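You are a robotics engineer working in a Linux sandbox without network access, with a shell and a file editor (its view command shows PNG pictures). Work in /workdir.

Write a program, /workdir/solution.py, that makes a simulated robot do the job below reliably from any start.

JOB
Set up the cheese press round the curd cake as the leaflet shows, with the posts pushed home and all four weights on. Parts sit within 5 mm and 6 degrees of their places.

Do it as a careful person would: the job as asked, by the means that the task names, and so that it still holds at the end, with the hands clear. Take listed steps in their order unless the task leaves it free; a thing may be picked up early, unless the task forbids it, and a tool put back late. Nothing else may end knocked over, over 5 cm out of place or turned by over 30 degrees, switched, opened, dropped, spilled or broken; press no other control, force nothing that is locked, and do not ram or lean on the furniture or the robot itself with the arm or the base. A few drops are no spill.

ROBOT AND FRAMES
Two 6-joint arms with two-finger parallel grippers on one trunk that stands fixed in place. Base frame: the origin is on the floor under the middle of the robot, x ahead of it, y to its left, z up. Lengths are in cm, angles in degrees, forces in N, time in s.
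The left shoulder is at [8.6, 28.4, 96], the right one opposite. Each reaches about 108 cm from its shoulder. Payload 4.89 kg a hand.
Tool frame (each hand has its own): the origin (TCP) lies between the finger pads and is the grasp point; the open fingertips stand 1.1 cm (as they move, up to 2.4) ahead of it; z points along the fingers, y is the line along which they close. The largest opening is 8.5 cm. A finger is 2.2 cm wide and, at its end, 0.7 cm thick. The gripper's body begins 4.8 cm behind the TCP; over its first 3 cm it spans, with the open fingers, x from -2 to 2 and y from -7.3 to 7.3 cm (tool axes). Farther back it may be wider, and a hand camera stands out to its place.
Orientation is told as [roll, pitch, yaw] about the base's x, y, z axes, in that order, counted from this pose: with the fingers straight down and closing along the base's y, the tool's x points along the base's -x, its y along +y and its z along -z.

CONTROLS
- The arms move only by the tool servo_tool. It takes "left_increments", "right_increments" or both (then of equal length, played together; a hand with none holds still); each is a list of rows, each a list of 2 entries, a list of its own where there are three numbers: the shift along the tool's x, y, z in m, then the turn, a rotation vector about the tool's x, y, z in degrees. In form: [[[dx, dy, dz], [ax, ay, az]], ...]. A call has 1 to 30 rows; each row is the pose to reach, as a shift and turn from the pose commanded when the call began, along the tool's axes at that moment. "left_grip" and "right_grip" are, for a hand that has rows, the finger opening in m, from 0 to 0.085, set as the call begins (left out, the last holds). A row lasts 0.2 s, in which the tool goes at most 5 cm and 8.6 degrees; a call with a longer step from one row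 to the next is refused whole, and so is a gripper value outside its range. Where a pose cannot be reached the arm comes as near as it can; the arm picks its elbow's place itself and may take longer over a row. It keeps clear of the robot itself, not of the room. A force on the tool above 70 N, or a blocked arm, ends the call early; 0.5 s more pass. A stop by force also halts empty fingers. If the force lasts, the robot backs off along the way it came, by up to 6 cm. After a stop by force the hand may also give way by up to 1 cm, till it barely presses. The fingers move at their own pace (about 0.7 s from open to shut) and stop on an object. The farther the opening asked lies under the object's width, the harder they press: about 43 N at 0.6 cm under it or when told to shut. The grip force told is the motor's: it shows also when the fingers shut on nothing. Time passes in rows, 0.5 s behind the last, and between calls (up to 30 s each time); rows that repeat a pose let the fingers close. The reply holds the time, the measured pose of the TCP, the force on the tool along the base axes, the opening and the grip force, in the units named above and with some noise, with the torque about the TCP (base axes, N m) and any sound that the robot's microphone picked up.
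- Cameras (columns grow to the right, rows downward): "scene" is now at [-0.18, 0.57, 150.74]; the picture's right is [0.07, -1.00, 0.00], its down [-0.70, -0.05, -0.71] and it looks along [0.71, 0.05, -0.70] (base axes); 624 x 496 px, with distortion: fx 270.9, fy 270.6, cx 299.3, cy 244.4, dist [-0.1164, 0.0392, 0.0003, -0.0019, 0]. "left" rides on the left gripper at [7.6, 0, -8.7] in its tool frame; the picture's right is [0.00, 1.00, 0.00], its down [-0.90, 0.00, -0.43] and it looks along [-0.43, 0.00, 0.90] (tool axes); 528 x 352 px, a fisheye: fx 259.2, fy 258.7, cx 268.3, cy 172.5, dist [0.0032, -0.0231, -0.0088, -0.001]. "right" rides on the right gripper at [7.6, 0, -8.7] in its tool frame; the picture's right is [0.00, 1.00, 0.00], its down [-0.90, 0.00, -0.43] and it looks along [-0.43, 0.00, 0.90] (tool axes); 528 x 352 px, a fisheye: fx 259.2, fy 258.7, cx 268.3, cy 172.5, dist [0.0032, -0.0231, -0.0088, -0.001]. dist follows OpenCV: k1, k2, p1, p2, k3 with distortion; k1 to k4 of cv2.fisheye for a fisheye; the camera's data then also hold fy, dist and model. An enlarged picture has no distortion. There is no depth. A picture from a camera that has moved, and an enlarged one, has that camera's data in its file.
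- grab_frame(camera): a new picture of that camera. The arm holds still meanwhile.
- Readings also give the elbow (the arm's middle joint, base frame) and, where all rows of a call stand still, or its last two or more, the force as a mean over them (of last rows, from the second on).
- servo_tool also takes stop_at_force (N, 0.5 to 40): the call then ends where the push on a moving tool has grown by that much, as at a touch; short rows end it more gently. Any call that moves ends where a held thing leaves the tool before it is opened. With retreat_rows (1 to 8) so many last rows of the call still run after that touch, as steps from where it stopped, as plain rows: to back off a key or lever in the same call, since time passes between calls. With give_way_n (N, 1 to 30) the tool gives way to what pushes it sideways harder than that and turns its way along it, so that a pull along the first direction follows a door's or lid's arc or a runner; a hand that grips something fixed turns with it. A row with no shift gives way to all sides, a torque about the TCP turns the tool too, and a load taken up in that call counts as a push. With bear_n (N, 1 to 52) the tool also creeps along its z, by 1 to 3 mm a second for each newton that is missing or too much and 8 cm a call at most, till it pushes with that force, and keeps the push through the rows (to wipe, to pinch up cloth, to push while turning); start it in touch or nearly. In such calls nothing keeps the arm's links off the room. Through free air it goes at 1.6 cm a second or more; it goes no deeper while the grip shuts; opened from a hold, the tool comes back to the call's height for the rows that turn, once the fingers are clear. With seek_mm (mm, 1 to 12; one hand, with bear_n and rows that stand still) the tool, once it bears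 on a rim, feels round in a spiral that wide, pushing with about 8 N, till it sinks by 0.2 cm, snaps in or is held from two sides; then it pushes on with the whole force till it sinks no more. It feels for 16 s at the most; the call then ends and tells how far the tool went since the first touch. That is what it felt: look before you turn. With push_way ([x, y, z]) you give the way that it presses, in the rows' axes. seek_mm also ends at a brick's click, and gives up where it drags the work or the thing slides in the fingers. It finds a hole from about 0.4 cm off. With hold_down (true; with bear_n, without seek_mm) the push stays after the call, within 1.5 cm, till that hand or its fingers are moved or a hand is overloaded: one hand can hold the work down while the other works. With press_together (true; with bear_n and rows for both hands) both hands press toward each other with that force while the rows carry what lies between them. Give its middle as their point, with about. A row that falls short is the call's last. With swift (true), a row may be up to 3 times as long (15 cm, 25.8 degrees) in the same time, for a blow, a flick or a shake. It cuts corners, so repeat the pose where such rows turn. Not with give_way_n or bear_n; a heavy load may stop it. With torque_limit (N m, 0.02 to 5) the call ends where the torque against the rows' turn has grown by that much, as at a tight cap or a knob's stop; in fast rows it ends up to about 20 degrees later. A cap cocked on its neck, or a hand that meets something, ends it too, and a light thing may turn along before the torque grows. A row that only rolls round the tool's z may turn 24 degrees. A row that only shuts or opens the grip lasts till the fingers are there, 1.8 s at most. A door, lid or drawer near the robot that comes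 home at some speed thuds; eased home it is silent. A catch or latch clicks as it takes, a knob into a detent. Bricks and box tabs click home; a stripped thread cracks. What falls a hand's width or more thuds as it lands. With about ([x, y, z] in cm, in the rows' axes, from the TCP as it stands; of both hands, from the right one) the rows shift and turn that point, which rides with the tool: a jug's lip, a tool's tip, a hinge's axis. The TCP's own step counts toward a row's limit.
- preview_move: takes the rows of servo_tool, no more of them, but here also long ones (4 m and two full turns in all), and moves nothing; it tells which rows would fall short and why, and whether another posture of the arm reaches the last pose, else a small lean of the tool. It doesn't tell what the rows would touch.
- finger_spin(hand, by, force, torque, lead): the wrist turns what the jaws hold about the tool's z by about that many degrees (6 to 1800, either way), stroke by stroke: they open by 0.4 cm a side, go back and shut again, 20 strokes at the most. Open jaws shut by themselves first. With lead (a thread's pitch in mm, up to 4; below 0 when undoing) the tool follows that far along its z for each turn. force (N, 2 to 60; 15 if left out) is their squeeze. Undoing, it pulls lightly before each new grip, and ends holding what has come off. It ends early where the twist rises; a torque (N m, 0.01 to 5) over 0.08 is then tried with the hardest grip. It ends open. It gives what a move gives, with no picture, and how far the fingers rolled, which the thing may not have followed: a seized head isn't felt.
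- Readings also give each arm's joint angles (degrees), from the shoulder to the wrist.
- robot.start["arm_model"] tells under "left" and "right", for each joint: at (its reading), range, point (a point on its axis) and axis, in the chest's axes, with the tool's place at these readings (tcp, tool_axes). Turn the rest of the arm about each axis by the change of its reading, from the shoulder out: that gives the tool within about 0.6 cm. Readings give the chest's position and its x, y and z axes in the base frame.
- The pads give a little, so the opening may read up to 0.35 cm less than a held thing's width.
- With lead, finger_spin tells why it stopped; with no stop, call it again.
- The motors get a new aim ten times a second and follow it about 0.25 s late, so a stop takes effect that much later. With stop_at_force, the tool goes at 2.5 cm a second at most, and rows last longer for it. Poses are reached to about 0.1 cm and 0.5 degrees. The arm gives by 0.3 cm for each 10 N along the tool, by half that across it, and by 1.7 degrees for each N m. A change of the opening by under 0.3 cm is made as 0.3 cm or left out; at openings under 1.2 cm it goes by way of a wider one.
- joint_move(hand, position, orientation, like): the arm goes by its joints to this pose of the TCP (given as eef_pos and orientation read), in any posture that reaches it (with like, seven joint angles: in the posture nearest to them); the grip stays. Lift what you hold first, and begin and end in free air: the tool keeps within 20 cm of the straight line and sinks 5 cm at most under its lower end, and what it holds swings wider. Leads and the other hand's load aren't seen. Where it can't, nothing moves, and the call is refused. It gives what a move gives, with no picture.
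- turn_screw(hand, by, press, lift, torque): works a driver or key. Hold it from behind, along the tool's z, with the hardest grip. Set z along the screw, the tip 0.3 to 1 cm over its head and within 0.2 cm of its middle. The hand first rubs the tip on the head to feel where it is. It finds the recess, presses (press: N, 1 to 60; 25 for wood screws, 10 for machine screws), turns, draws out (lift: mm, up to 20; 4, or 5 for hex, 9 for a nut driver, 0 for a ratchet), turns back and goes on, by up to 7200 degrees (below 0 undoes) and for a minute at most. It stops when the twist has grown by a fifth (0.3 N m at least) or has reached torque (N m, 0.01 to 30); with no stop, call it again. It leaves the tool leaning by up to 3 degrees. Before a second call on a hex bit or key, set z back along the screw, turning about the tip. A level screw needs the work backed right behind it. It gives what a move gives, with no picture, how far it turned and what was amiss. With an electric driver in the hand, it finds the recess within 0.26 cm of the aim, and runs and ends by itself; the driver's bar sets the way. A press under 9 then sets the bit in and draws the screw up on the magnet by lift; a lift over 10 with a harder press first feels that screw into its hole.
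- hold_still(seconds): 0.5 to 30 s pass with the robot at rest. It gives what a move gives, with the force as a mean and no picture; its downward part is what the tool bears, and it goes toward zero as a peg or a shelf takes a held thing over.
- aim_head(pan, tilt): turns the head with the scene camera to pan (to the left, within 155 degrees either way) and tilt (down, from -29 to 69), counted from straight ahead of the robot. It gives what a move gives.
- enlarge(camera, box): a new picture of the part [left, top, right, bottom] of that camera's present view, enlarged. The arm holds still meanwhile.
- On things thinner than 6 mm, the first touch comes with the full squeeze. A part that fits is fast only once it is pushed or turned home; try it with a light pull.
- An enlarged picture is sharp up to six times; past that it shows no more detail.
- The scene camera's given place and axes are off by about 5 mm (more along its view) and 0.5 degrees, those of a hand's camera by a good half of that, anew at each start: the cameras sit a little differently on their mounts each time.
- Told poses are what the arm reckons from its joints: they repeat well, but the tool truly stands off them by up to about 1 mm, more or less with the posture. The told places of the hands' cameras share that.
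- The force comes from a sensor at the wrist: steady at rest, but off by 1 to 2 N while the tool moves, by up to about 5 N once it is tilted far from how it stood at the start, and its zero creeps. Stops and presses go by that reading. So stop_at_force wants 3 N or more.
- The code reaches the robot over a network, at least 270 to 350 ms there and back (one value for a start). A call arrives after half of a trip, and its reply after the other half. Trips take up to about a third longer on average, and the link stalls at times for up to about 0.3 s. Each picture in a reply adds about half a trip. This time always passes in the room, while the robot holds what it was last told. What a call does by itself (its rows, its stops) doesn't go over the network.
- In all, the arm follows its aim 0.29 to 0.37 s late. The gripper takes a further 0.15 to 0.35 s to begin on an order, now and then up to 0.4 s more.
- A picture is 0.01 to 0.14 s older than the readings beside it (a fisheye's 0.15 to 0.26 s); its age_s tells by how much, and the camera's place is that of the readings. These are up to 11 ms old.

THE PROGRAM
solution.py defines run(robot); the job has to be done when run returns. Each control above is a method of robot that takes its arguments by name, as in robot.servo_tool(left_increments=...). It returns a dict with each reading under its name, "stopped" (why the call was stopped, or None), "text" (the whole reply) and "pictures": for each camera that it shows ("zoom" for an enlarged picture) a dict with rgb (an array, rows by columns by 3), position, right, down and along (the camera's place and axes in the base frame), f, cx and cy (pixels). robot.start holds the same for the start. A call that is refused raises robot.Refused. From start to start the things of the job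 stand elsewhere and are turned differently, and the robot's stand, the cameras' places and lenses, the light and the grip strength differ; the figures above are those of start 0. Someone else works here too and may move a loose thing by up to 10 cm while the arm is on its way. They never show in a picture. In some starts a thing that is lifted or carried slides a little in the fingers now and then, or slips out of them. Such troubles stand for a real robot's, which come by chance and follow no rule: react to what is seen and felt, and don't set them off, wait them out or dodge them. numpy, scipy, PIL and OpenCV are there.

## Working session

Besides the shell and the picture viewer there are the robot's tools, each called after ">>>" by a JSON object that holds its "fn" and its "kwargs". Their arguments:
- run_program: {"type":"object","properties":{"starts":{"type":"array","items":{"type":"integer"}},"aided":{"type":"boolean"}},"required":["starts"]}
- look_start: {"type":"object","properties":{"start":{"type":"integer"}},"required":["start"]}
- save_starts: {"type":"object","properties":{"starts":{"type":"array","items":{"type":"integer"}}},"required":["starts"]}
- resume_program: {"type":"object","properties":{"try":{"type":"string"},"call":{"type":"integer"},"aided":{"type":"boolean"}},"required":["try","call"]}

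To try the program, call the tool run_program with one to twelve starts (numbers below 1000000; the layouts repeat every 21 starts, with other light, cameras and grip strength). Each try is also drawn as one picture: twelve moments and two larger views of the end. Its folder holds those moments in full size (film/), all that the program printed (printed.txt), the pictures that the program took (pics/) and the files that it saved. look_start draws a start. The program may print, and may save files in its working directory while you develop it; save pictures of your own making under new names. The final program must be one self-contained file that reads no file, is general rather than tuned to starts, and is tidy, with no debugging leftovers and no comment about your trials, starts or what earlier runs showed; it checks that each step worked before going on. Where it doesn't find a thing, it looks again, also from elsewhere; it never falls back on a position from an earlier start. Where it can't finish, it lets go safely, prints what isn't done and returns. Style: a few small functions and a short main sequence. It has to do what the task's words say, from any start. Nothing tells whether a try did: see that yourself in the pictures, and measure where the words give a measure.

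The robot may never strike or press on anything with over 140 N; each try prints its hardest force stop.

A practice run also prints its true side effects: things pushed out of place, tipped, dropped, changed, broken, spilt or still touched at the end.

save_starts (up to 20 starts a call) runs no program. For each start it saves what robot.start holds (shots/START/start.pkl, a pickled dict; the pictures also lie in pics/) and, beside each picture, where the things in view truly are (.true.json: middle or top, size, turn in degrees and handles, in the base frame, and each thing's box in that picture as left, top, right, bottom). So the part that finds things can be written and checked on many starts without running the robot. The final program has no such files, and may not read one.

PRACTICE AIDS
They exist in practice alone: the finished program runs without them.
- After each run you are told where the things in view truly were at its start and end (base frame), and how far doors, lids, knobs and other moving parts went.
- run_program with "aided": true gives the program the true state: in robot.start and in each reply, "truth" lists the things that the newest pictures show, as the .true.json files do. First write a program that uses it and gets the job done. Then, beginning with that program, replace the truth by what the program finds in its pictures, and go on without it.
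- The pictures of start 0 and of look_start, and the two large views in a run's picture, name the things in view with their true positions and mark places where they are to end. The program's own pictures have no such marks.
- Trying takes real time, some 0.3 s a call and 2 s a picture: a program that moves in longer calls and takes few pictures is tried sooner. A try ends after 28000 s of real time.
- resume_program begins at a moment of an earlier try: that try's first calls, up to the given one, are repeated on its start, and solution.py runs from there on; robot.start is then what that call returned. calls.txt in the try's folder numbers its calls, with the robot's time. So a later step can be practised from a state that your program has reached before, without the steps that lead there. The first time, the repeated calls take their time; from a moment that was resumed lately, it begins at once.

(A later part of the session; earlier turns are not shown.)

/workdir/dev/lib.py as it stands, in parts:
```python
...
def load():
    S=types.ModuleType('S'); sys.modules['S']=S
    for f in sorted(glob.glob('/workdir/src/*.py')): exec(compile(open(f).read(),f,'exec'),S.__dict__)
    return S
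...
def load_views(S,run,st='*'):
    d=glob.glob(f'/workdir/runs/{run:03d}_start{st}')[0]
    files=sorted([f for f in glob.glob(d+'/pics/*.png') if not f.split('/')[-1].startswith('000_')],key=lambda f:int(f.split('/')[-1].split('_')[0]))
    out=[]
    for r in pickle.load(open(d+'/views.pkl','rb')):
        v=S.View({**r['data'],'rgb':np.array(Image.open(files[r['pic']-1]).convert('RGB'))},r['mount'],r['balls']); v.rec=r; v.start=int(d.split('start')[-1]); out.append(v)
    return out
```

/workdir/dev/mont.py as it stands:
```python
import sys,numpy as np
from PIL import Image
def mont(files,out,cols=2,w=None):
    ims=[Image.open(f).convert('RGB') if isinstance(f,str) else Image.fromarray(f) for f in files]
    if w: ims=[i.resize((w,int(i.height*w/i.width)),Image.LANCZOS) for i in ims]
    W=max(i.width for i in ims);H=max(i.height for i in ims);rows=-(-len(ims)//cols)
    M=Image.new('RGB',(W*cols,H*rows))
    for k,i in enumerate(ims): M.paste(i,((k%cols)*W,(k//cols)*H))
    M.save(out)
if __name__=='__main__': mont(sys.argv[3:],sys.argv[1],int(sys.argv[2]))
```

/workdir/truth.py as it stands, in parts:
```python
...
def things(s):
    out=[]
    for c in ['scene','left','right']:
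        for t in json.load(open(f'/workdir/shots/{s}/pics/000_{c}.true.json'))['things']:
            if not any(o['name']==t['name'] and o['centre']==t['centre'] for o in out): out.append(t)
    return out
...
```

```bash
cd /workdir && cat src/4_arm.py src/5_plan.py src/6_rig.py
```

```text
# ---------------------------------------------------------------- the arms

FINGERS_DOWN = np.diag([-1.0, 1.0, -1.0])


def attitude(azimuth, tilt):
    """Fingers tilted from straight down toward the azimuth, with the camera on the upper side."""
    return turn("ZY", [azimuth, -tilt]) @ FINGERS_DOWN @ turn("z", 180)


def fingertip(gap):
    """How far the fingertips stand ahead of the TCP."""
    return np.interp(gap, [1.4, 3.0, 5.6, 7.0, 8.5], [2.43, 2.38, 2.08, 1.7, 1.1])


def hand_balls(gap):
    """Balls (x, y, z, radius) that fill the gripper and its camera, in the tool frame."""
    y, z = gap / 2, fingertip(gap)
    half = [(0.72, y + 0.36, z - 0.38, 0.4), (0, y + 0.36, z - 0.38, 0.4), (0.45, y + 0.7, z - 1.2, 0.7),
            (0.3, y + 0.82, z - 2.2, 0.85), (0.3, y + 0.82, z - 3.2, 0.85), (0, 1, -6.8, 2), (0, 2.2, -8.8, 2)]
    half += list(np.linspace((1, y + 1.1, z - 4.5, 0.9), (1.1, 1.4, -8.2, 0.9), 4)[:3])
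    half += list(np.linspace((0.7, y + 2.5, z - 5.2, 1.1), (0.7, 5.7 + 0.1 * gap, -8.4, 1.2), 4))
    balls = [np.multiply(b, [i, j, 1, 1]) for b in half for i in ((-1, 1) if b[0] else (1,)) for j in (-1, 1)]
    balls += [(*p, 1.4) for p in circle(2.6, -11.7, 8)]
    return np.array(balls + [(0, 0, -14.3, 4), (-4.3, 0, -9.8, 1.9), (-4.3, 0, -11.2, 1.9),
                             (8.1, 0, -10.3, 2), (5.3, 0, -11.6, 1)])


def between(A, B, shares):
    """Poses on the straight way from A to B."""
    shares = np.asarray(shares, float)[:, None]
    twist = Rotation.from_matrix(A[:3, :3].T @ B[:3, :3]).as_rotvec()
    poses = np.tile(np.eye(4), (len(shares), 1, 1))
    poses[:, :3, :3] = A[:3, :3] @ Rotation.from_rotvec(shares * twist).as_matrix()
    poses[:, :3, 3] = A[:3, 3] + shares * (B[:3, 3] - A[:3, 3])
    return poses


def separation(A, B):
    """Distance and angle between two poses."""
    return np.linalg.norm(B[:3, 3] - A[:3, 3]), np.degrees(Rotation.from_matrix(A[:3, :3].T @ B[:3, :3]).magnitude())


class Linkage:
    """An arm's geometry, in the posture with the elbow up."""

    def __init__(self, model, chest):
        points, across = np.array(model["point"]), np.array(model["axis"][1])
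        self.origin = chest + points[0]
        self.sides = (points - points[0]) @ across
        flat = points - self.sides[:, None] * across
        self.upper, self.fore = np.linalg.norm(np.diff(flat[2:5], axis=0), axis=1)
        self.wrist = abs((points[6] - points[5]) @ model["axis"][5])
        self.tool = abs((np.array(model["tcp"]) - points[5]) @ np.array(model["tool_axes"])[2])
        self.roll_limit = model["range"][6][1]

    def solve(self, poses):
        """For tool poses: spare reach (below 0: not reached), the last joint's angle, balls round the links."""
        x, z = poses[:, :3, 0], poses[:, :3, 2]
        hand = poses[:, :3, 3] - self.tool * z - self.origin
        span = np.maximum(np.hypot(hand[:, 0], hand[:, 1]), 20)
        a = np.arctan2(hand[:, 1], hand[:, 0]) - np.arcsin(self.sides[5] / span)
        ahead, across = np.c_[np.cos(a), np.sin(a), 0 * a], np.c_[-np.sin(a), np.cos(a), 0 * a]
        axis = unit(np.cross(z, across))
        wrist = hand - self.wrist * axis - self.sides[5] * across
        length = np.linalg.norm(wrist, axis=1)
        opening = np.arccos(np.clip((self.upper ** 2 + length ** 2 - self.fore ** 2) / (2 * self.upper * length), -1, 1))
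        rise = (np.arcsin(wrist[:, 2] / length) + opening)[:, None]
        elbow = self.upper * (np.cos(rise) * ahead + np.sin(rise) * UP)
        roll = np.degrees(np.arctan2((np.cross(-axis, x) * z).sum(1), -(axis * x).sum(1)))
        fine = ((np.abs(roll) < self.roll_limit - 3) & (np.abs((z * across).sum(1)) < 0.9) & (length > 30)
                & ((axis * ahead).sum(1) > -0.2))
        spare = np.where(fine, self.upper + self.fore - 0.3 - length, -1)
        shoulder, offset, joint = self.sides[1] * across, self.sides[3] * across, hand - self.wrist * axis
        links = [(shoulder, elbow + shoulder, 5.8, 7), (elbow + shoulder, elbow, 6.2, 3),
                 (elbow + offset, wrist + offset, 4.4, 14), (wrist - 2 * offset, joint, 4.4, 6),
                 (joint - 2.5 * axis, hand, 4.4, 6), (hand - 2.5 * z, hand + 7 * z, 4.3, 5)]
        centres = np.concatenate([np.linspace(p, q, n, axis=1) for p, q, _, n in links], 1) + self.origin
        radii = np.concatenate([[r] * n for _, _, r, n in links])
        return spare, roll, centres, radii

    def balls(self, poses, carried, padding=0.0):
        """Centres and radii of the links' balls and of balls that ride on the tool."""
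        centres, radii = self.solve(poses)[2:]
        riding = carried[:, :3] @ poses[:, :3, :3].transpose(0, 2, 1) + poses[:, None, :3, 3]
        return np.concatenate([centres, riding], 1), np.r_[radii + padding, carried[:, 3]]


# ---------------------------------------------------------------- planning

# Width between the fingers, height of their lowest corner on the part, and distance from its middle.
GRIPS = {"pan": (0.3, 0.75, 4.85), "curd": (5.6, 1.8, 0), "mould": (6.72, 4.0, 0), "follower": (1.78, 1.5, 0),
         "block": (3.98, 2.3, 0), "post": (1.4, 14.6, 0), "board": (1.2, 7.6, 0),
         "large weight": (5.58, 0.3, 0), "small weight": (4.58, 0.3, 0)}
TILTS = (15, 24, 32, 39, 46, 53, 60)
LIFT = 7.0
MARGIN = 1.0


def opening(kind, play=1.7):
    return min(GRIPS[kind][0] + play, 8.5)


def grasps(kind):
    """Tool poses in the part's frame, with their style (tilt, side) and azimuth."""
    width, low, reach = GRIPS[kind]
    found = []
    for tilt, side, azimuth in itertools.product(TILTS, {-reach, reach}, range(0, 360, 6)):
        R = attitude(azimuth, tilt)
        height = low + 1.3 * abs(R[2, 2]) + 1.1 * abs(R[2, 0])
        found.append((pose(height * UP + side * R[:, 1] - (fingertip(width) - 1.3) * R[:, 2], R), tilt, side, azimuth))
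    return [np.array(column) for column in zip(*found)]


def carried_balls(kind, grasp):
    """The hand's balls together with the skin of the part that it holds (grasp: the tool in the part's frame)."""
    skin = apply(np.linalg.inv(grasp), SHAPES[kind].skin())
    return np.vstack([hand_balls(GRIPS[kind][0]), np.c_[skin, np.zeros(len(skin))]])


class Room:
    """What an arm has to keep clear of: the table, the things on it and whatever stands behind them."""

    def __init__(self, table, back, parts):
        self.table, self.back, self.parts = table, back, list(parts)

    def without(self, *parts):
        return Room(self.table, self.back, [p for p in self.parts if p not in parts])

    def plus(self, *parts):
        return Room(self.table, self.back, [*self.parts, *parts])

    def clearance(self, arm, poses, balls):
        """The least gap to anything at each tool pose, up to 3; -1 where the pose is out of reach."""
        least = np.where(arm.solve(poses)[0] > 0, 3.0, -1.0)
        reached = least > 0
        centres, radii = arm.balls(poses[reached], balls, padding=0.3)
        gaps = np.minimum(centres[..., 2] - self.table + 1.5 * (radii < 1), self.back - centres[..., 0]) - radii
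        for part in self.parts:
            middle = part.point(z=part.shape.height / 2)
            size = np.hypot(part.shape.extent, part.shape.height / 2) + 3
            near = ((centres - middle) ** 2).sum(-1) < (size + radii) ** 2
            distance = np.full(near.shape, np.inf)
            distance[near] = part.distance(centres[near])
            gaps = np.minimum(gaps, distance - radii)
        least[reached] = np.minimum(gaps.min(1), 3.0)
        return least

    def is_free(self, arm, A, B, balls, margin=MARGIN):
        distance, angle = separation(A, B)
        poses = between(A, B, np.linspace(0, 1, int(distance / 1.2 + angle / 3) + 3))
        allowed = margin
        return (self.clearance(arm, poses, balls) >= allowed).all()

    def route(self, arm, start, goal, balls):
        """The shortest free way found from start to goal, as a list of poses, or None."""
        margin = min(MARGIN, *(self.clearance(arm, np.array([start, goal]), balls) - 0.15))
        if margin < -0.5:
            return None
        if self.is_free(arm, start, goal, balls, margin):
            return [goal]
        rng = np.random.default_rng(0)
        nodes = between(start, goal, np.clip(rng.uniform(-0.2, 1.2, 300), 0, 1))
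        nodes[:, :3, 3] += rng.normal([-4, 0, 0], [8, 8, 0], (300, 3)) + rng.uniform(0, 22, (300, 1)) * UP
        nodes[:, :3, :3] = turn("z", rng.normal(0, 8, (300, 1))) @ nodes[:, :3, :3]
        nodes = np.concatenate([[shifted(T, rise * UP) for T in (start, goal) for rise in (3, 7, 12, 18)], nodes])
        nodes = np.concatenate([[start, goal], nodes[self.clearance(arm, nodes, balls) > 1.5][:70]])
        cost = np.linalg.norm(nodes[:, None, :3, 3] - nodes[:, :3, 3], axis=2) + 4
        cost[0, 1] = cost[1, 0] = np.inf
        checked = set()
        while len(checked) < 250:
            length, before = dijkstra(cost, indices=0, return_predecessors=True)
            if np.isinf(length[1]):
                break
            way = [1]
            while way[0] != 0:
                way.insert(0, before[way[0]])
            for a, b in zip(way, way[1:]):
                if (a, b) not in checked:
                    checked.add((a, b))
                    if not self.is_free(arm, nodes[a], nodes[b], balls, margin):
                        cost[a, b] = cost[b, a] = np.inf
                        break
            else:
                return [nodes[k] for k in way[1:]]
        return None


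def stance_costs(room, arm, part, tools, rise):
    """How awkward each tool pose on the part is, when it is entered and left from `rise` above; inf if unfit."""
    room, balls = room.plus(part), hand_balls(opening(part.kind))
    gap, spare = np.full(len(tools), 3.0), np.full(len(tools), 6.0)
    for height in np.linspace(0, rise, int(rise / 2.5) + 2):
        fit_so_far = gap > 0.3
        poses = tools[fit_so_far] + pose(height * UP) - np.eye(4)
        own = Room(-np.inf, np.inf, [part]).clearance(arm, poses, balls)
        rest = room.without(part).clearance(arm, poses, balls)
        gap[fit_so_far] = np.minimum(gap[fit_so_far], np.where(own > 0.3, rest, -1))
        spare[fit_so_far] = np.minimum(spare[fit_so_far], arm.solve(poses)[0])
    roll = np.abs(arm.solve(tools)[1])
    cost = 3 / np.maximum(gap, 0.1) + 2 / (np.maximum(spare, 0) + 0.5) + 6 / np.maximum(arm.roll_limit - 3 - roll, 1)
    return np.where(gap > 0.3, cost + (180 - roll) / 90, np.inf)


class Plan:
    """One arm takes a part with the tool at `grasp` (part's frame) and sets it down at `goal`."""

    def __init__(self, arm, grasp, goal, cost):
        self.arm, self.grasp, self.goal, self.cost = arm, grasp, goal, cost


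def plan_move(room, arms, part, goal, rise):
    """The best way to bring the part to the goal, which is entered from `rise` above, or None."""
    room = room.without(part)
    local, tilt, side, azimuth = grasps(part.kind)
    alike = (tilt[:, None] == tilt) & (side[:, None] == side)
    if part.shape.plate:
        alike &= (azimuth[:, None] - azimuth) % 180 == 0
    options = []
    for arm in arms:
        taking = stance_costs(room, arm, part, part.T @ local, LIFT)
        setting = stance_costs(room, arm, Part(part.kind, goal), goal @ local, rise)
        twist = np.abs(arm.solve(part.T @ local)[1][:, None] - arm.solve(goal @ local)[1])
        cost = np.where(alike & (twist < 150), taking[:, None] + setting + twist / 150 + abs(tilt - 39) / 15, np.inf)
        best = cost.argmin(1)
        options += [(cost[i, j], i, j, arm) for i, j in enumerate(best) if np.isfinite(cost[i, j])]
    for cost, i, j, arm in sorted(options, key=lambda option: option[0])[:40:3]:
        take, leave = shifted(part.T @ local[i], LIFT * UP), shifted(goal @ local[j], rise * UP)
        if room.route(arm, take, leave, carried_balls(part.kind, local[i])):
            return Plan(arm, local[i], goal @ local[j] @ np.linalg.inv(local[i]), cost)
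    return None


# ---------------------------------------------------------------- driving the robot

CAMERA_PLACE = np.array([7.6, 0.0, -8.65])
CAMERA_AXES = np.array([[0, -0.903, -0.43], [1, 0, 0], [0, -0.43, 0.903]])


def eased(distance, angle, stride):
    """Shares of a straight move, one to a row, that start and end slowly."""
    for count in itertools.count(1):
        speeds = np.minimum(np.minimum(np.arange(1, count + 1), np.arange(count, 0, -1)), 3)
        if max(distance / stride, angle / 7.5) * speeds.max() <= speeds.sum():
            return np.cumsum(speeds) / speeds.sum()


class Arm(Linkage):
    def __init__(self, rig, name):
        super().__init__(rig.reading["arm_model"][name], np.array(rig.reading["chest position"]))
        self.rig, self.name = rig, name
        self.home = np.array([44.0, np.sign(self.origin[1]) * 48, 112.0])

    def read(self, what):
        return np.array(self.rig.reading[f"{self.name}_{what}"], float)

    @property
    def T(self):
        return pose(self.read("eef_pos"), turn("xyz", self.read("orientation")) @ FINGERS_DOWN)

    @property
    def gap(self):
        return float(self.read("finger_gap"))

    def servo(self, poses, gap=None, **options):
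        """One call through these poses. Returns why it stopped early, or None."""
        steps = np.linalg.inv(self.T) @ np.array(poses)
        turns = Rotation.from_matrix(steps[:, :3, :3]).as_rotvec(degrees=True)
        options[f"{self.name}_increments"] = np.stack([steps[:, :3, 3] / 100, turns], 1).tolist()
        if gap is not None:
            options[f"{self.name}_grip"] = gap / 100
        return self.rig.call("servo_tool", **options)["stopped"]

    def move(self, goal, stride=4.0, gap=None, **options):
        """A straight move, `stride` to a row at most. Returns why it stopped early, or None."""
        while True:
            poses = between(self.T, goal, [*eased(*separation(self.T, goal), stride), 1])
            stopped = self.servo(poses[:30], gap, **options)
            if stopped or len(poses) <= 30:
                return stopped

    def travel(self, way, stride=4.0, gap=None):
        for goal in way:
            stopped = self.move(goal, stride, gap)
            if stopped:
                raise Trouble(f"the {self.name} arm was stopped on its way: {stopped}")

    def settle(self, goal):
        """Corrects what a move left over."""
        for _ in range(3):
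            distance, angle = separation(self.T, goal)
            if distance > 0.05 or angle > 0.2:
                self.travel([goal], 2.0)

    def grip(self, gap):
        self.servo([self.T] * 5, gap)

    def parked(self, roll):
        """The home pose, fingers down, with the last joint at this angle."""
        T = pose(self.home, FINGERS_DOWN)
        return T @ pose([0, 0, 0], turn("z", roll - self.solve(T[None])[1][0]))

    def roll_to(self, roll):
        now = self.solve(self.T[None])[1][0]
        self.travel([self.parked(r) for r in np.linspace(now, roll, int(abs(roll - now) / 170) + 2)[1:]])


class Rig:
    """The robot: its arms, its cameras and its newest readings."""

    def __init__(self, robot):
        self.robot, self.reading = robot, dict(robot.start)
        self.arms = [Arm(self, "left"), Arm(self, "right")]
        self.mounts = {name: np.zeros(6) for name in ("left", "right", "scene")}
        self.lenses = dict(robot.start["pictures"])

    def call(self, control, **arguments):
        try:
            reply = getattr(self.robot, control)(**arguments)
        except self.robot.Refused as refusal:
            raise Trouble(f"{control} was refused: {refusal}") from refusal
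        self.reading.update(reply)
        return reply

    def view(self, camera, picture):
        balls = []
        for arm in self.arms:
            centres, radii = arm.balls(arm.T[None], hand_balls(arm.gap))
            balls.append(np.c_[centres[0], radii + 0.15])
            if arm.name == camera:
                picture = {**picture, "position": apply(arm.T, CAMERA_PLACE)}
        return View(picture, self.mounts[camera], np.vstack(balls))

    def sight(self, camera):
        """What the camera takes in as it stands now, without a new picture."""
        picture = self.lenses[camera]
        for arm in self.arms:
            if arm.name == camera:
                picture = {**picture, **dict(zip(("right", "down", "along"), (arm.T[:3, :3] @ CAMERA_AXES).T))}
        return self.view(camera, picture)

    def aim_head(self, pan, tilt):
        self.call("aim_head", pan=pan, tilt=tilt)
        self.lenses["scene"] = self.call("grab_frame", camera="scene")["pictures"]["scene"]

    def look(self, camera, points):
        """An enlarged picture that holds these points as far as the camera takes them in."""
        sight = self.sight(camera)
        size = np.array(sight.rgb.shape[1::-1])
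        uv = sight.project(np.asarray(points))
        half = np.clip(np.ptp(uv, axis=0) / 2 + 5, size / 11, size * [0.38, 0.5])
        middle = np.clip((uv.min(0) + uv.max(0)) / 2, half + size * [0.06, 0], size * [0.94, 1] - half)
        box = [int(v) for v in (*(middle - half), *(middle + half))]
        return self.view(camera, self.call("enlarge", camera=camera, box=box)["pictures"]["zoom"])
```

```bash
cd /workdir && cat dev/lib.py dev/harness.py dev/build.sh dev/e1.py dev/plantest.py
```

```text
import pickle,sys,numpy as np,types,glob,cv2
sys.path.insert(0,'/workdir'); sys.path.insert(0,'/workdir/dev')
from truth import things
from viz import overlay
from mont import mont
np.set_printoptions(precision=2,suppress=True,linewidth=170)
def load():
    S=types.ModuleType('S'); sys.modules['S']=S
    for f in sorted(glob.glob('/workdir/src/*.py')): exec(compile(open(f).read(),f,'exec'),S.__dict__)
    return S
NM={'press base':'base','whey pan':'pan','curd cake':'curd','cheese mould':'mould','pusher block':'block','top board':'board','press post':'post','post rack':'rack','curd saucer':'saucer'}
def start(s): return pickle.load(open(f'/workdir/shots/{s}/start.pkl','rb'))
def true_parts(S,T):
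    ps=[S.Part(NM.get(t['name'],t['name']),S.pose([*t['centre'][:2],t['centre'][2]-t['size'][2]/2 if t['tilt'] else t['foot_top_z'][0]],S.turn('z',t['yaw']))) for t in T]
    posts=[p for p in ps if p.kind=='post']
    if len(posts)==4 and not any(p.kind=='rack' for p in ps):
        ps.append(S.Part('rack',S.pose([*np.mean([p.at[:2] for p in posts],0),74],posts[0].T[:3,:3])))
    return ps
from PIL import Image
def load_views(S,run,st='*'):
    d=glob.glob(f'/workdir/runs/{run:03d}_start{st}')[0]
    files=sorted([f for f in glob.glob(d+'/pics/*.png') if not f.split('/')[-1].startswith('000_')],key=lambda f:int(f.split('/')[-1].split('_')[0]))
    out=[]
    for r in pickle.load(open(d+'/views.pkl','rb')):
        v=S.View({**r['data'],'rgb':np.array(Image.open(files[r['pic']-1]).convert('RGB'))},r['mount'],r['balls']); v.rec=r; v.start=int(d.split('start')[-1]); out.append(v)
    return out

# ---- development harness
import pickle as _pk, time as _tm, traceback as _tb
_LOG=open('log.txt','w'); _VIEWS=[]; _RIG=[None]; _N=[0]; _PICS=[0]
np.set_printoptions(precision=2,suppress=True,linewidth=200)
def log(*a):
    r=_RIG[0]; print(f"[{_N[0]} {r.reading['time_s'] if r else 0}]",*a,file=_LOG,flush=True)
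_call=Rig.call
def _call2(self,control,**kw):
    _RIG[0]=self; _N[0]+=1
    r=_call(self,control,**kw)
    if control in('enlarge','grab_frame'): _PICS[0]+=1
    if control=='servo_tool':
        h='left' if 'left_increments' in kw else 'right'
        extra={k:v for k,v in kw.items() if 'increments' not in k}
        known=('time_s','left_e','right_e','left_o','right_o','left_f','right_f','left_t','right_t','left_g','right_g','left_j','right_j','chest','head','left joints','right joints','left_mean','right_mean')
        more=[l for l in r['text'].split('\n') if not l.startswith(known)]
        log('   .',h[0],len(kw[h+'_increments']),r[h+'_eef_pos'],r[h+'_orientation'],'F',r.get(h+'_mean force',r[h+'_ft_force']),'gap',r[h+'_finger_gap'],r[h+'_gripper_force'],extra or '',more or '')
    return r
Rig.call=_call2
_look=Rig.look
def _look2(self,camera,points):
    v=_look(self,camera,points)
    import sys; f=sys._getframe(1); tag='<'.join(g.f_code.co_name for g in (f,f.f_back) if g)
    v.index=len(_VIEWS); job=globals().get('_JOB',[None])[0]
    _VIEWS.append(dict(n=_N[0],pic=_PICS[0],tag=tag,camera=camera,data={k:x for k,x in v.data.items() if k!='rgb'},mount=v.mount.copy(),balls=v.robot_balls,
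        tools={a.name:(a.T,a.gap) for a in self.arms},truth=self.reading.get('truth'),parts=[(p.kind,p.T.copy()) for p in job.parts] if job else None))
    log('   look',v.index,camera,tag,round(v.data['f']))
    return v
Rig.look=_look2
_run=run
def run(robot):
    t=_tm.process_time()
    try: _run(robot)
    except Exception: log(_tb.format_exc()); print(_tb.format_exc()[-600:])
    finally: log('END cpu',_tm.process_time()-t); _pk.dump(_VIEWS,open('views.pkl','wb'))
#!/bin/bash
# build.sh [extra files]: sources + extras + harness -> solution.py
cd /workdir; cat src/*.py "$@" dev/harness.py > solution.py; python3 -m py_compile solution.py
def run(robot):
    rig=Rig(robot)
    for arm in rig.arms:
        arm.travel([pose([*arm.T[:2,3],112],FINGERS_DOWN),pose(arm.home,FINGERS_DOWN)])
    rig.aim_head(0,42)
    for y in (45,0,-45):
        rig.look('scene',list(itertools.product([60,112],[y-24,y+24],[74,84])))
    for arm in rig.arms:
        s=np.sign(arm.origin[1])
        arm.travel([pose([70,s*14,106],FINGERS_DOWN)])
        rig.look(arm.name,list(itertools.product([62,108],[s*14-25,s*14+25],[74])))
        arm.travel([pose(arm.home,FINGERS_DOWN)])
        arm.roll_to(-150*s)
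        for y,az in ((40,-25),(8,-45)):
            arm.travel([pose([84,s*y,108],attitude(s*az,28))])
            log(arm.solve(arm.T[None])[:2])
            rig.look(arm.name,list(itertools.product([62,108],[s*y-25,s*y+25],[74])))
        arm.travel([arm.parked(-150*s)])
from lib import *
import time
S=load()
LEAF={0:(102,11),1:(106,1),2:(104,-1),3:(102,1),4:(107,-3),5:(111,-8),6:(100,-22),7:(108,-10),8:(104,6),9:(105,-9),10:(107,-6),11:(107,-4),12:(102,2),13:(109,-6),14:(106,-11),15:(111,3),16:(109,-9),17:(108,4),18:(109,-2),19:(108,0)}
STEPS=[('pan',3,4.1),('curd',3.7,5),('mould',3.35,8.7),('follower',8.7,10.85),('block',9.7,12.3)]+[('post',.8,3)]*4+[('board',14.7,20),('large weight',15.9,26.9),('large weight',18.63,26.9),('small weight',21.36,26.9),('small weight',23.45,26.9)]
for s in map(int,sys.argv[1:]):
    st=start(s); parts=true_parts(S,things(s))
    R=S.turn('y',-58); parts.append(S.Part('leaflet',S.pose(np.array([*LEAF[s],74])+15.3*R[:,0],R)))
    arms=[S.Linkage(st['arm_model'][h],np.array(st['chest position'])) for h in('left','right')]
    room=S.Room(74,200,parts); base=[p for p in parts if p.kind=='base'][0]
    done=set(); holes=sorted(base.shape.holes,key=lambda h:-base.point(*h)[0]); out=[];t0=time.time()
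    for kind,z,entry in STEPS:
        xy=holes.pop(0) if kind=='post' else (0,0)
        goal=base.T@S.pose([*xy,z])
        c=sorted([p for p in parts if p.kind==kind and p not in done],key=lambda p:p.at[0])
        for p in c:
            pl=S.plan_move(room,arms,p,goal,entry-z+2)
            if pl: break
        done.add(p); 
        if pl:
            p.T=pl.goal; out.append(f"{kind[:2]}:{'LR'[arms.index(pl.arm)]}{180-S.lean(pl.grasp):.0f}/{pl.cost:.1f}")
        else: p.T=goal; out.append(kind.upper()+'!!!')
    print(s,' '.join(out),round(time.time()-t0),flush=True)
```

```bash
cd /workdir && cat truth.py dev/viz.py dev/mont.py; python3 -c "
import sys; sys.path.insert(0,'dev')
from lib import *
for t in things(6): print(t)
S=load()
for st in (0,6,8):
    vs=load_views(S,6,st)
    print([v.rgb.shape for v in vs],[round(v.data['f']) for v in vs])
vs=load_views(S,6,6)
mont([v.rgb for v in vs],'pics/m.png',3,640)
"
```

```text
import json,pickle
def things(s):
    out=[]
    for c in ['scene','left','right']:
        for t in json.load(open(f'/workdir/shots/{s}/pics/000_{c}.true.json'))['things']:
            if not any(o['name']==t['name'] and o['centre']==t['centre'] for o in out): out.append(t)
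    return out
if __name__=='__main__':
  for s in range(20):
    st=pickle.load(open(f'shots/{s}/start.pkl','rb'))
    T=things(s)
    print(s,'L',st['left_eef_pos'],'R',st['right_eef_pos'],st['pictures']['scene']['position'],len(T), 'table',T[0]['foot_top_z'])
    print('   ','; '.join(f"{t['name'].split()[-1] if 'weight' not in t['name'] else t['name'][0]+'w'} {t['centre'][0]:.0f},{t['centre'][1]:.0f}"+(f" y{t['yaw']:.0f}" if t['name'] in('press base','top board','post rack') else '') for t in T))
  import collections
  d=collections.defaultdict(set)
  for s in range(20):
    for t in things(s): d[t['name']].add((tuple(t['size']),tuple(t['foot_top_z'])))
  for k,v in d.items(): print(k,v)
import cv2,numpy as np
def overlay(S,view,parts,others=(),up=1):
    im=np.ascontiguousarray(view.rgb).copy()
    if up!=1: im=cv2.resize(im,None,fx=up,fy=up,interpolation=cv2.INTER_CUBIC)
    for p in parts:
        pts,n=view.outline(p,[*parts,*others])
        if len(pts)==0: continue
        for u in (view.project(pts)+0.5)*up-0.5:
            cv2.circle(im,tuple(np.round(u*16).astype(int)),16,(255,0,255),-1,cv2.LINE_AA,4)
    return im
import sys,numpy as np
from PIL import Image
def mont(files,out,cols=2,w=None):
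    ims=[Image.open(f).convert('RGB') if isinstance(f,str) else Image.fromarray(f) for f in files]
    if w: ims=[i.resize((w,int(i.height*w/i.width)),Image.LANCZOS) for i in ims]
    W=max(i.width for i in ims);H=max(i.height for i in ims);rows=-(-len(ims)//cols)
    M=Image.new('RGB',(W*cols,H*rows))
    for k,i in enumerate(ims): M.paste(i,((k%cols)*W,(k//cols)*H))
    M.save(out)
if __name__=='__main__': mont(sys.argv[3:],sys.argv[1],int(sys.argv[2]))
{'name': 'press base', 'centre': [86.4, -7.8, 76.0], 'size': [17.6, 14.4, 4.1], 'yaw': 95.0, 'tilt': 0, 'foot_top_z': [74.0, 78.1], 'box': [253, 255, 314, 298]}
{'name': 'whey pan', 'centre': [68.2, 0.4, 75.0], 'size': [10.0, 10.0, 2.0], 'yaw': -25.0, 'tilt': 0, 'foot_top_z': [74.0, 76.0], 'box': [243, 306, 278, 337]}
{'name': 'curd cake', 'centre': [104.2, 7.5, 76.9], 'size': [5.6, 5.6, 5.0], 'yaw': 108.0, 'tilt': 10, 'foot_top_z': [73.7, 80.1], 'box': [227, 235, 244, 254]}
{'name': 'cheese mould', 'centre': [75.8, 12.9, 77.7], 'size': [6.7, 6.7, 7.5], 'yaw': -159.0, 'tilt': 0, 'foot_top_z': [74.0, 81.5], 'box': [203, 283, 229, 317]}
{'name': 'follower', 'centre': [68.1, 32.0, 75.8], 'size': [5.9, 5.9, 3.6], 'yaw': -26.0, 'tilt': 0, 'foot_top_z': [74.0, 77.6], 'box': [138, 324, 161, 343]}
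{'name': 'pusher block', 'centre': [66.3, -21.5, 76.5], 'size': [4.0, 4.0, 5.0], 'yaw': -37.0, 'tilt': 0, 'foot_top_z': [74.0, 79.0], 'box': [329, 304, 345, 326]}
{'name': 'top board', 'centre': [82.0, -33.8, 80.1], 'size': [17.6, 14.4, 12.2], 'yaw': -170.0, 'tilt': 0, 'foot_top_z': [74.0, 86.2], 'box': [331, 251, 395, 304]}
{'name': 'large weight', 'centre': [66.0, -31.5, 75.4], 'size': [5.6, 5.6, 2.8], 'yaw': -166.0, 'tilt': 0, 'foot_top_z': [74.0, 76.7], 'box': [360, 304, 380, 325]}
{'name': 'large weight', 'centre': [68.3, -54.2, 75.4], 'size': [5.6, 5.6, 2.8], 'yaw': 80.0, 'tilt': 0, 'foot_top_z': [74.0, 76.7], 'box': [427, 291, 448, 310]}
{'name': 'small weight', 'centre': [76.7, -57.5, 75.0], 'size': [4.6, 4.6, 2.1], 'yaw': -167.0, 'tilt': 0, 'foot_top_z': [74.0, 76.1], 'box': [428, 275, 443, 289]}
{'name': 'small weight', 'centre': [85.7, -56.1, 75.0], 'size': [4.6, 4.6, 2.1], 'yaw': 165.0, 'tilt': 0, 'foot_top_z': [74.0, 76.1], 'box': [413, 259, 428, 271]}
{'name': 'press post', 'centre': [85.6, 33.8, 84.4], 'size': [1.4, 1.4, 19.2], 'yaw': -126.0, 'tilt': 0, 'foot_top_z': [74.8, 94.0], 'box': [136, 242, 154, 284]}
{'name': 'press post', 'centre': [90.4, 30.3, 84.4], 'size': [1.4, 1.4, 19.2], 'yaw': -126.0, 'tilt': 0, 'foot_top_z': [74.8, 94.0], 'box': [152, 231, 167, 272]}
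{'name': 'press post', 'centre': [82.0, 29.0, 84.4], 'size': [1.4, 1.4, 19.2], 'yaw': -126.0, 'tilt': 0, 'foot_top_z': [74.8, 94.0], 'box': [151, 248, 168, 290]}
{'name': 'press post', 'centre': [86.9, 25.4, 84.4], 'size': [1.4, 1.4, 19.2], 'yaw': -126.0, 'tilt': 0, 'foot_top_z': [74.8, 94.0], 'box': [166, 237, 181, 279]}
[(497, 624, 3), (497, 624, 3), (497, 624, 3), (528, 528, 3), (528, 528, 3), (528, 528, 3), (528, 528, 3), (528, 528, 3), (528, 528, 3)] [949, 1082, 949, 367, 278, 253, 363, 278, 254]
[(497, 624, 3), (497, 624, 3), (497, 624, 3), (528, 528, 3), (528, 528, 3), (528, 528, 3), (528, 528, 3), (528, 528, 3), (528, 528, 3)] [962, 1101, 960, 365, 278, 254, 366, 278, 254]
[(497, 624, 3), (497, 624, 3), (497, 624, 3), (528, 528, 3), (528, 528, 3), (528, 528, 3), (528, 528, 3), (528, 528, 3), (528, 528, 3)] [957, 1095, 956, 367, 277, 253, 367, 278, 253]
```

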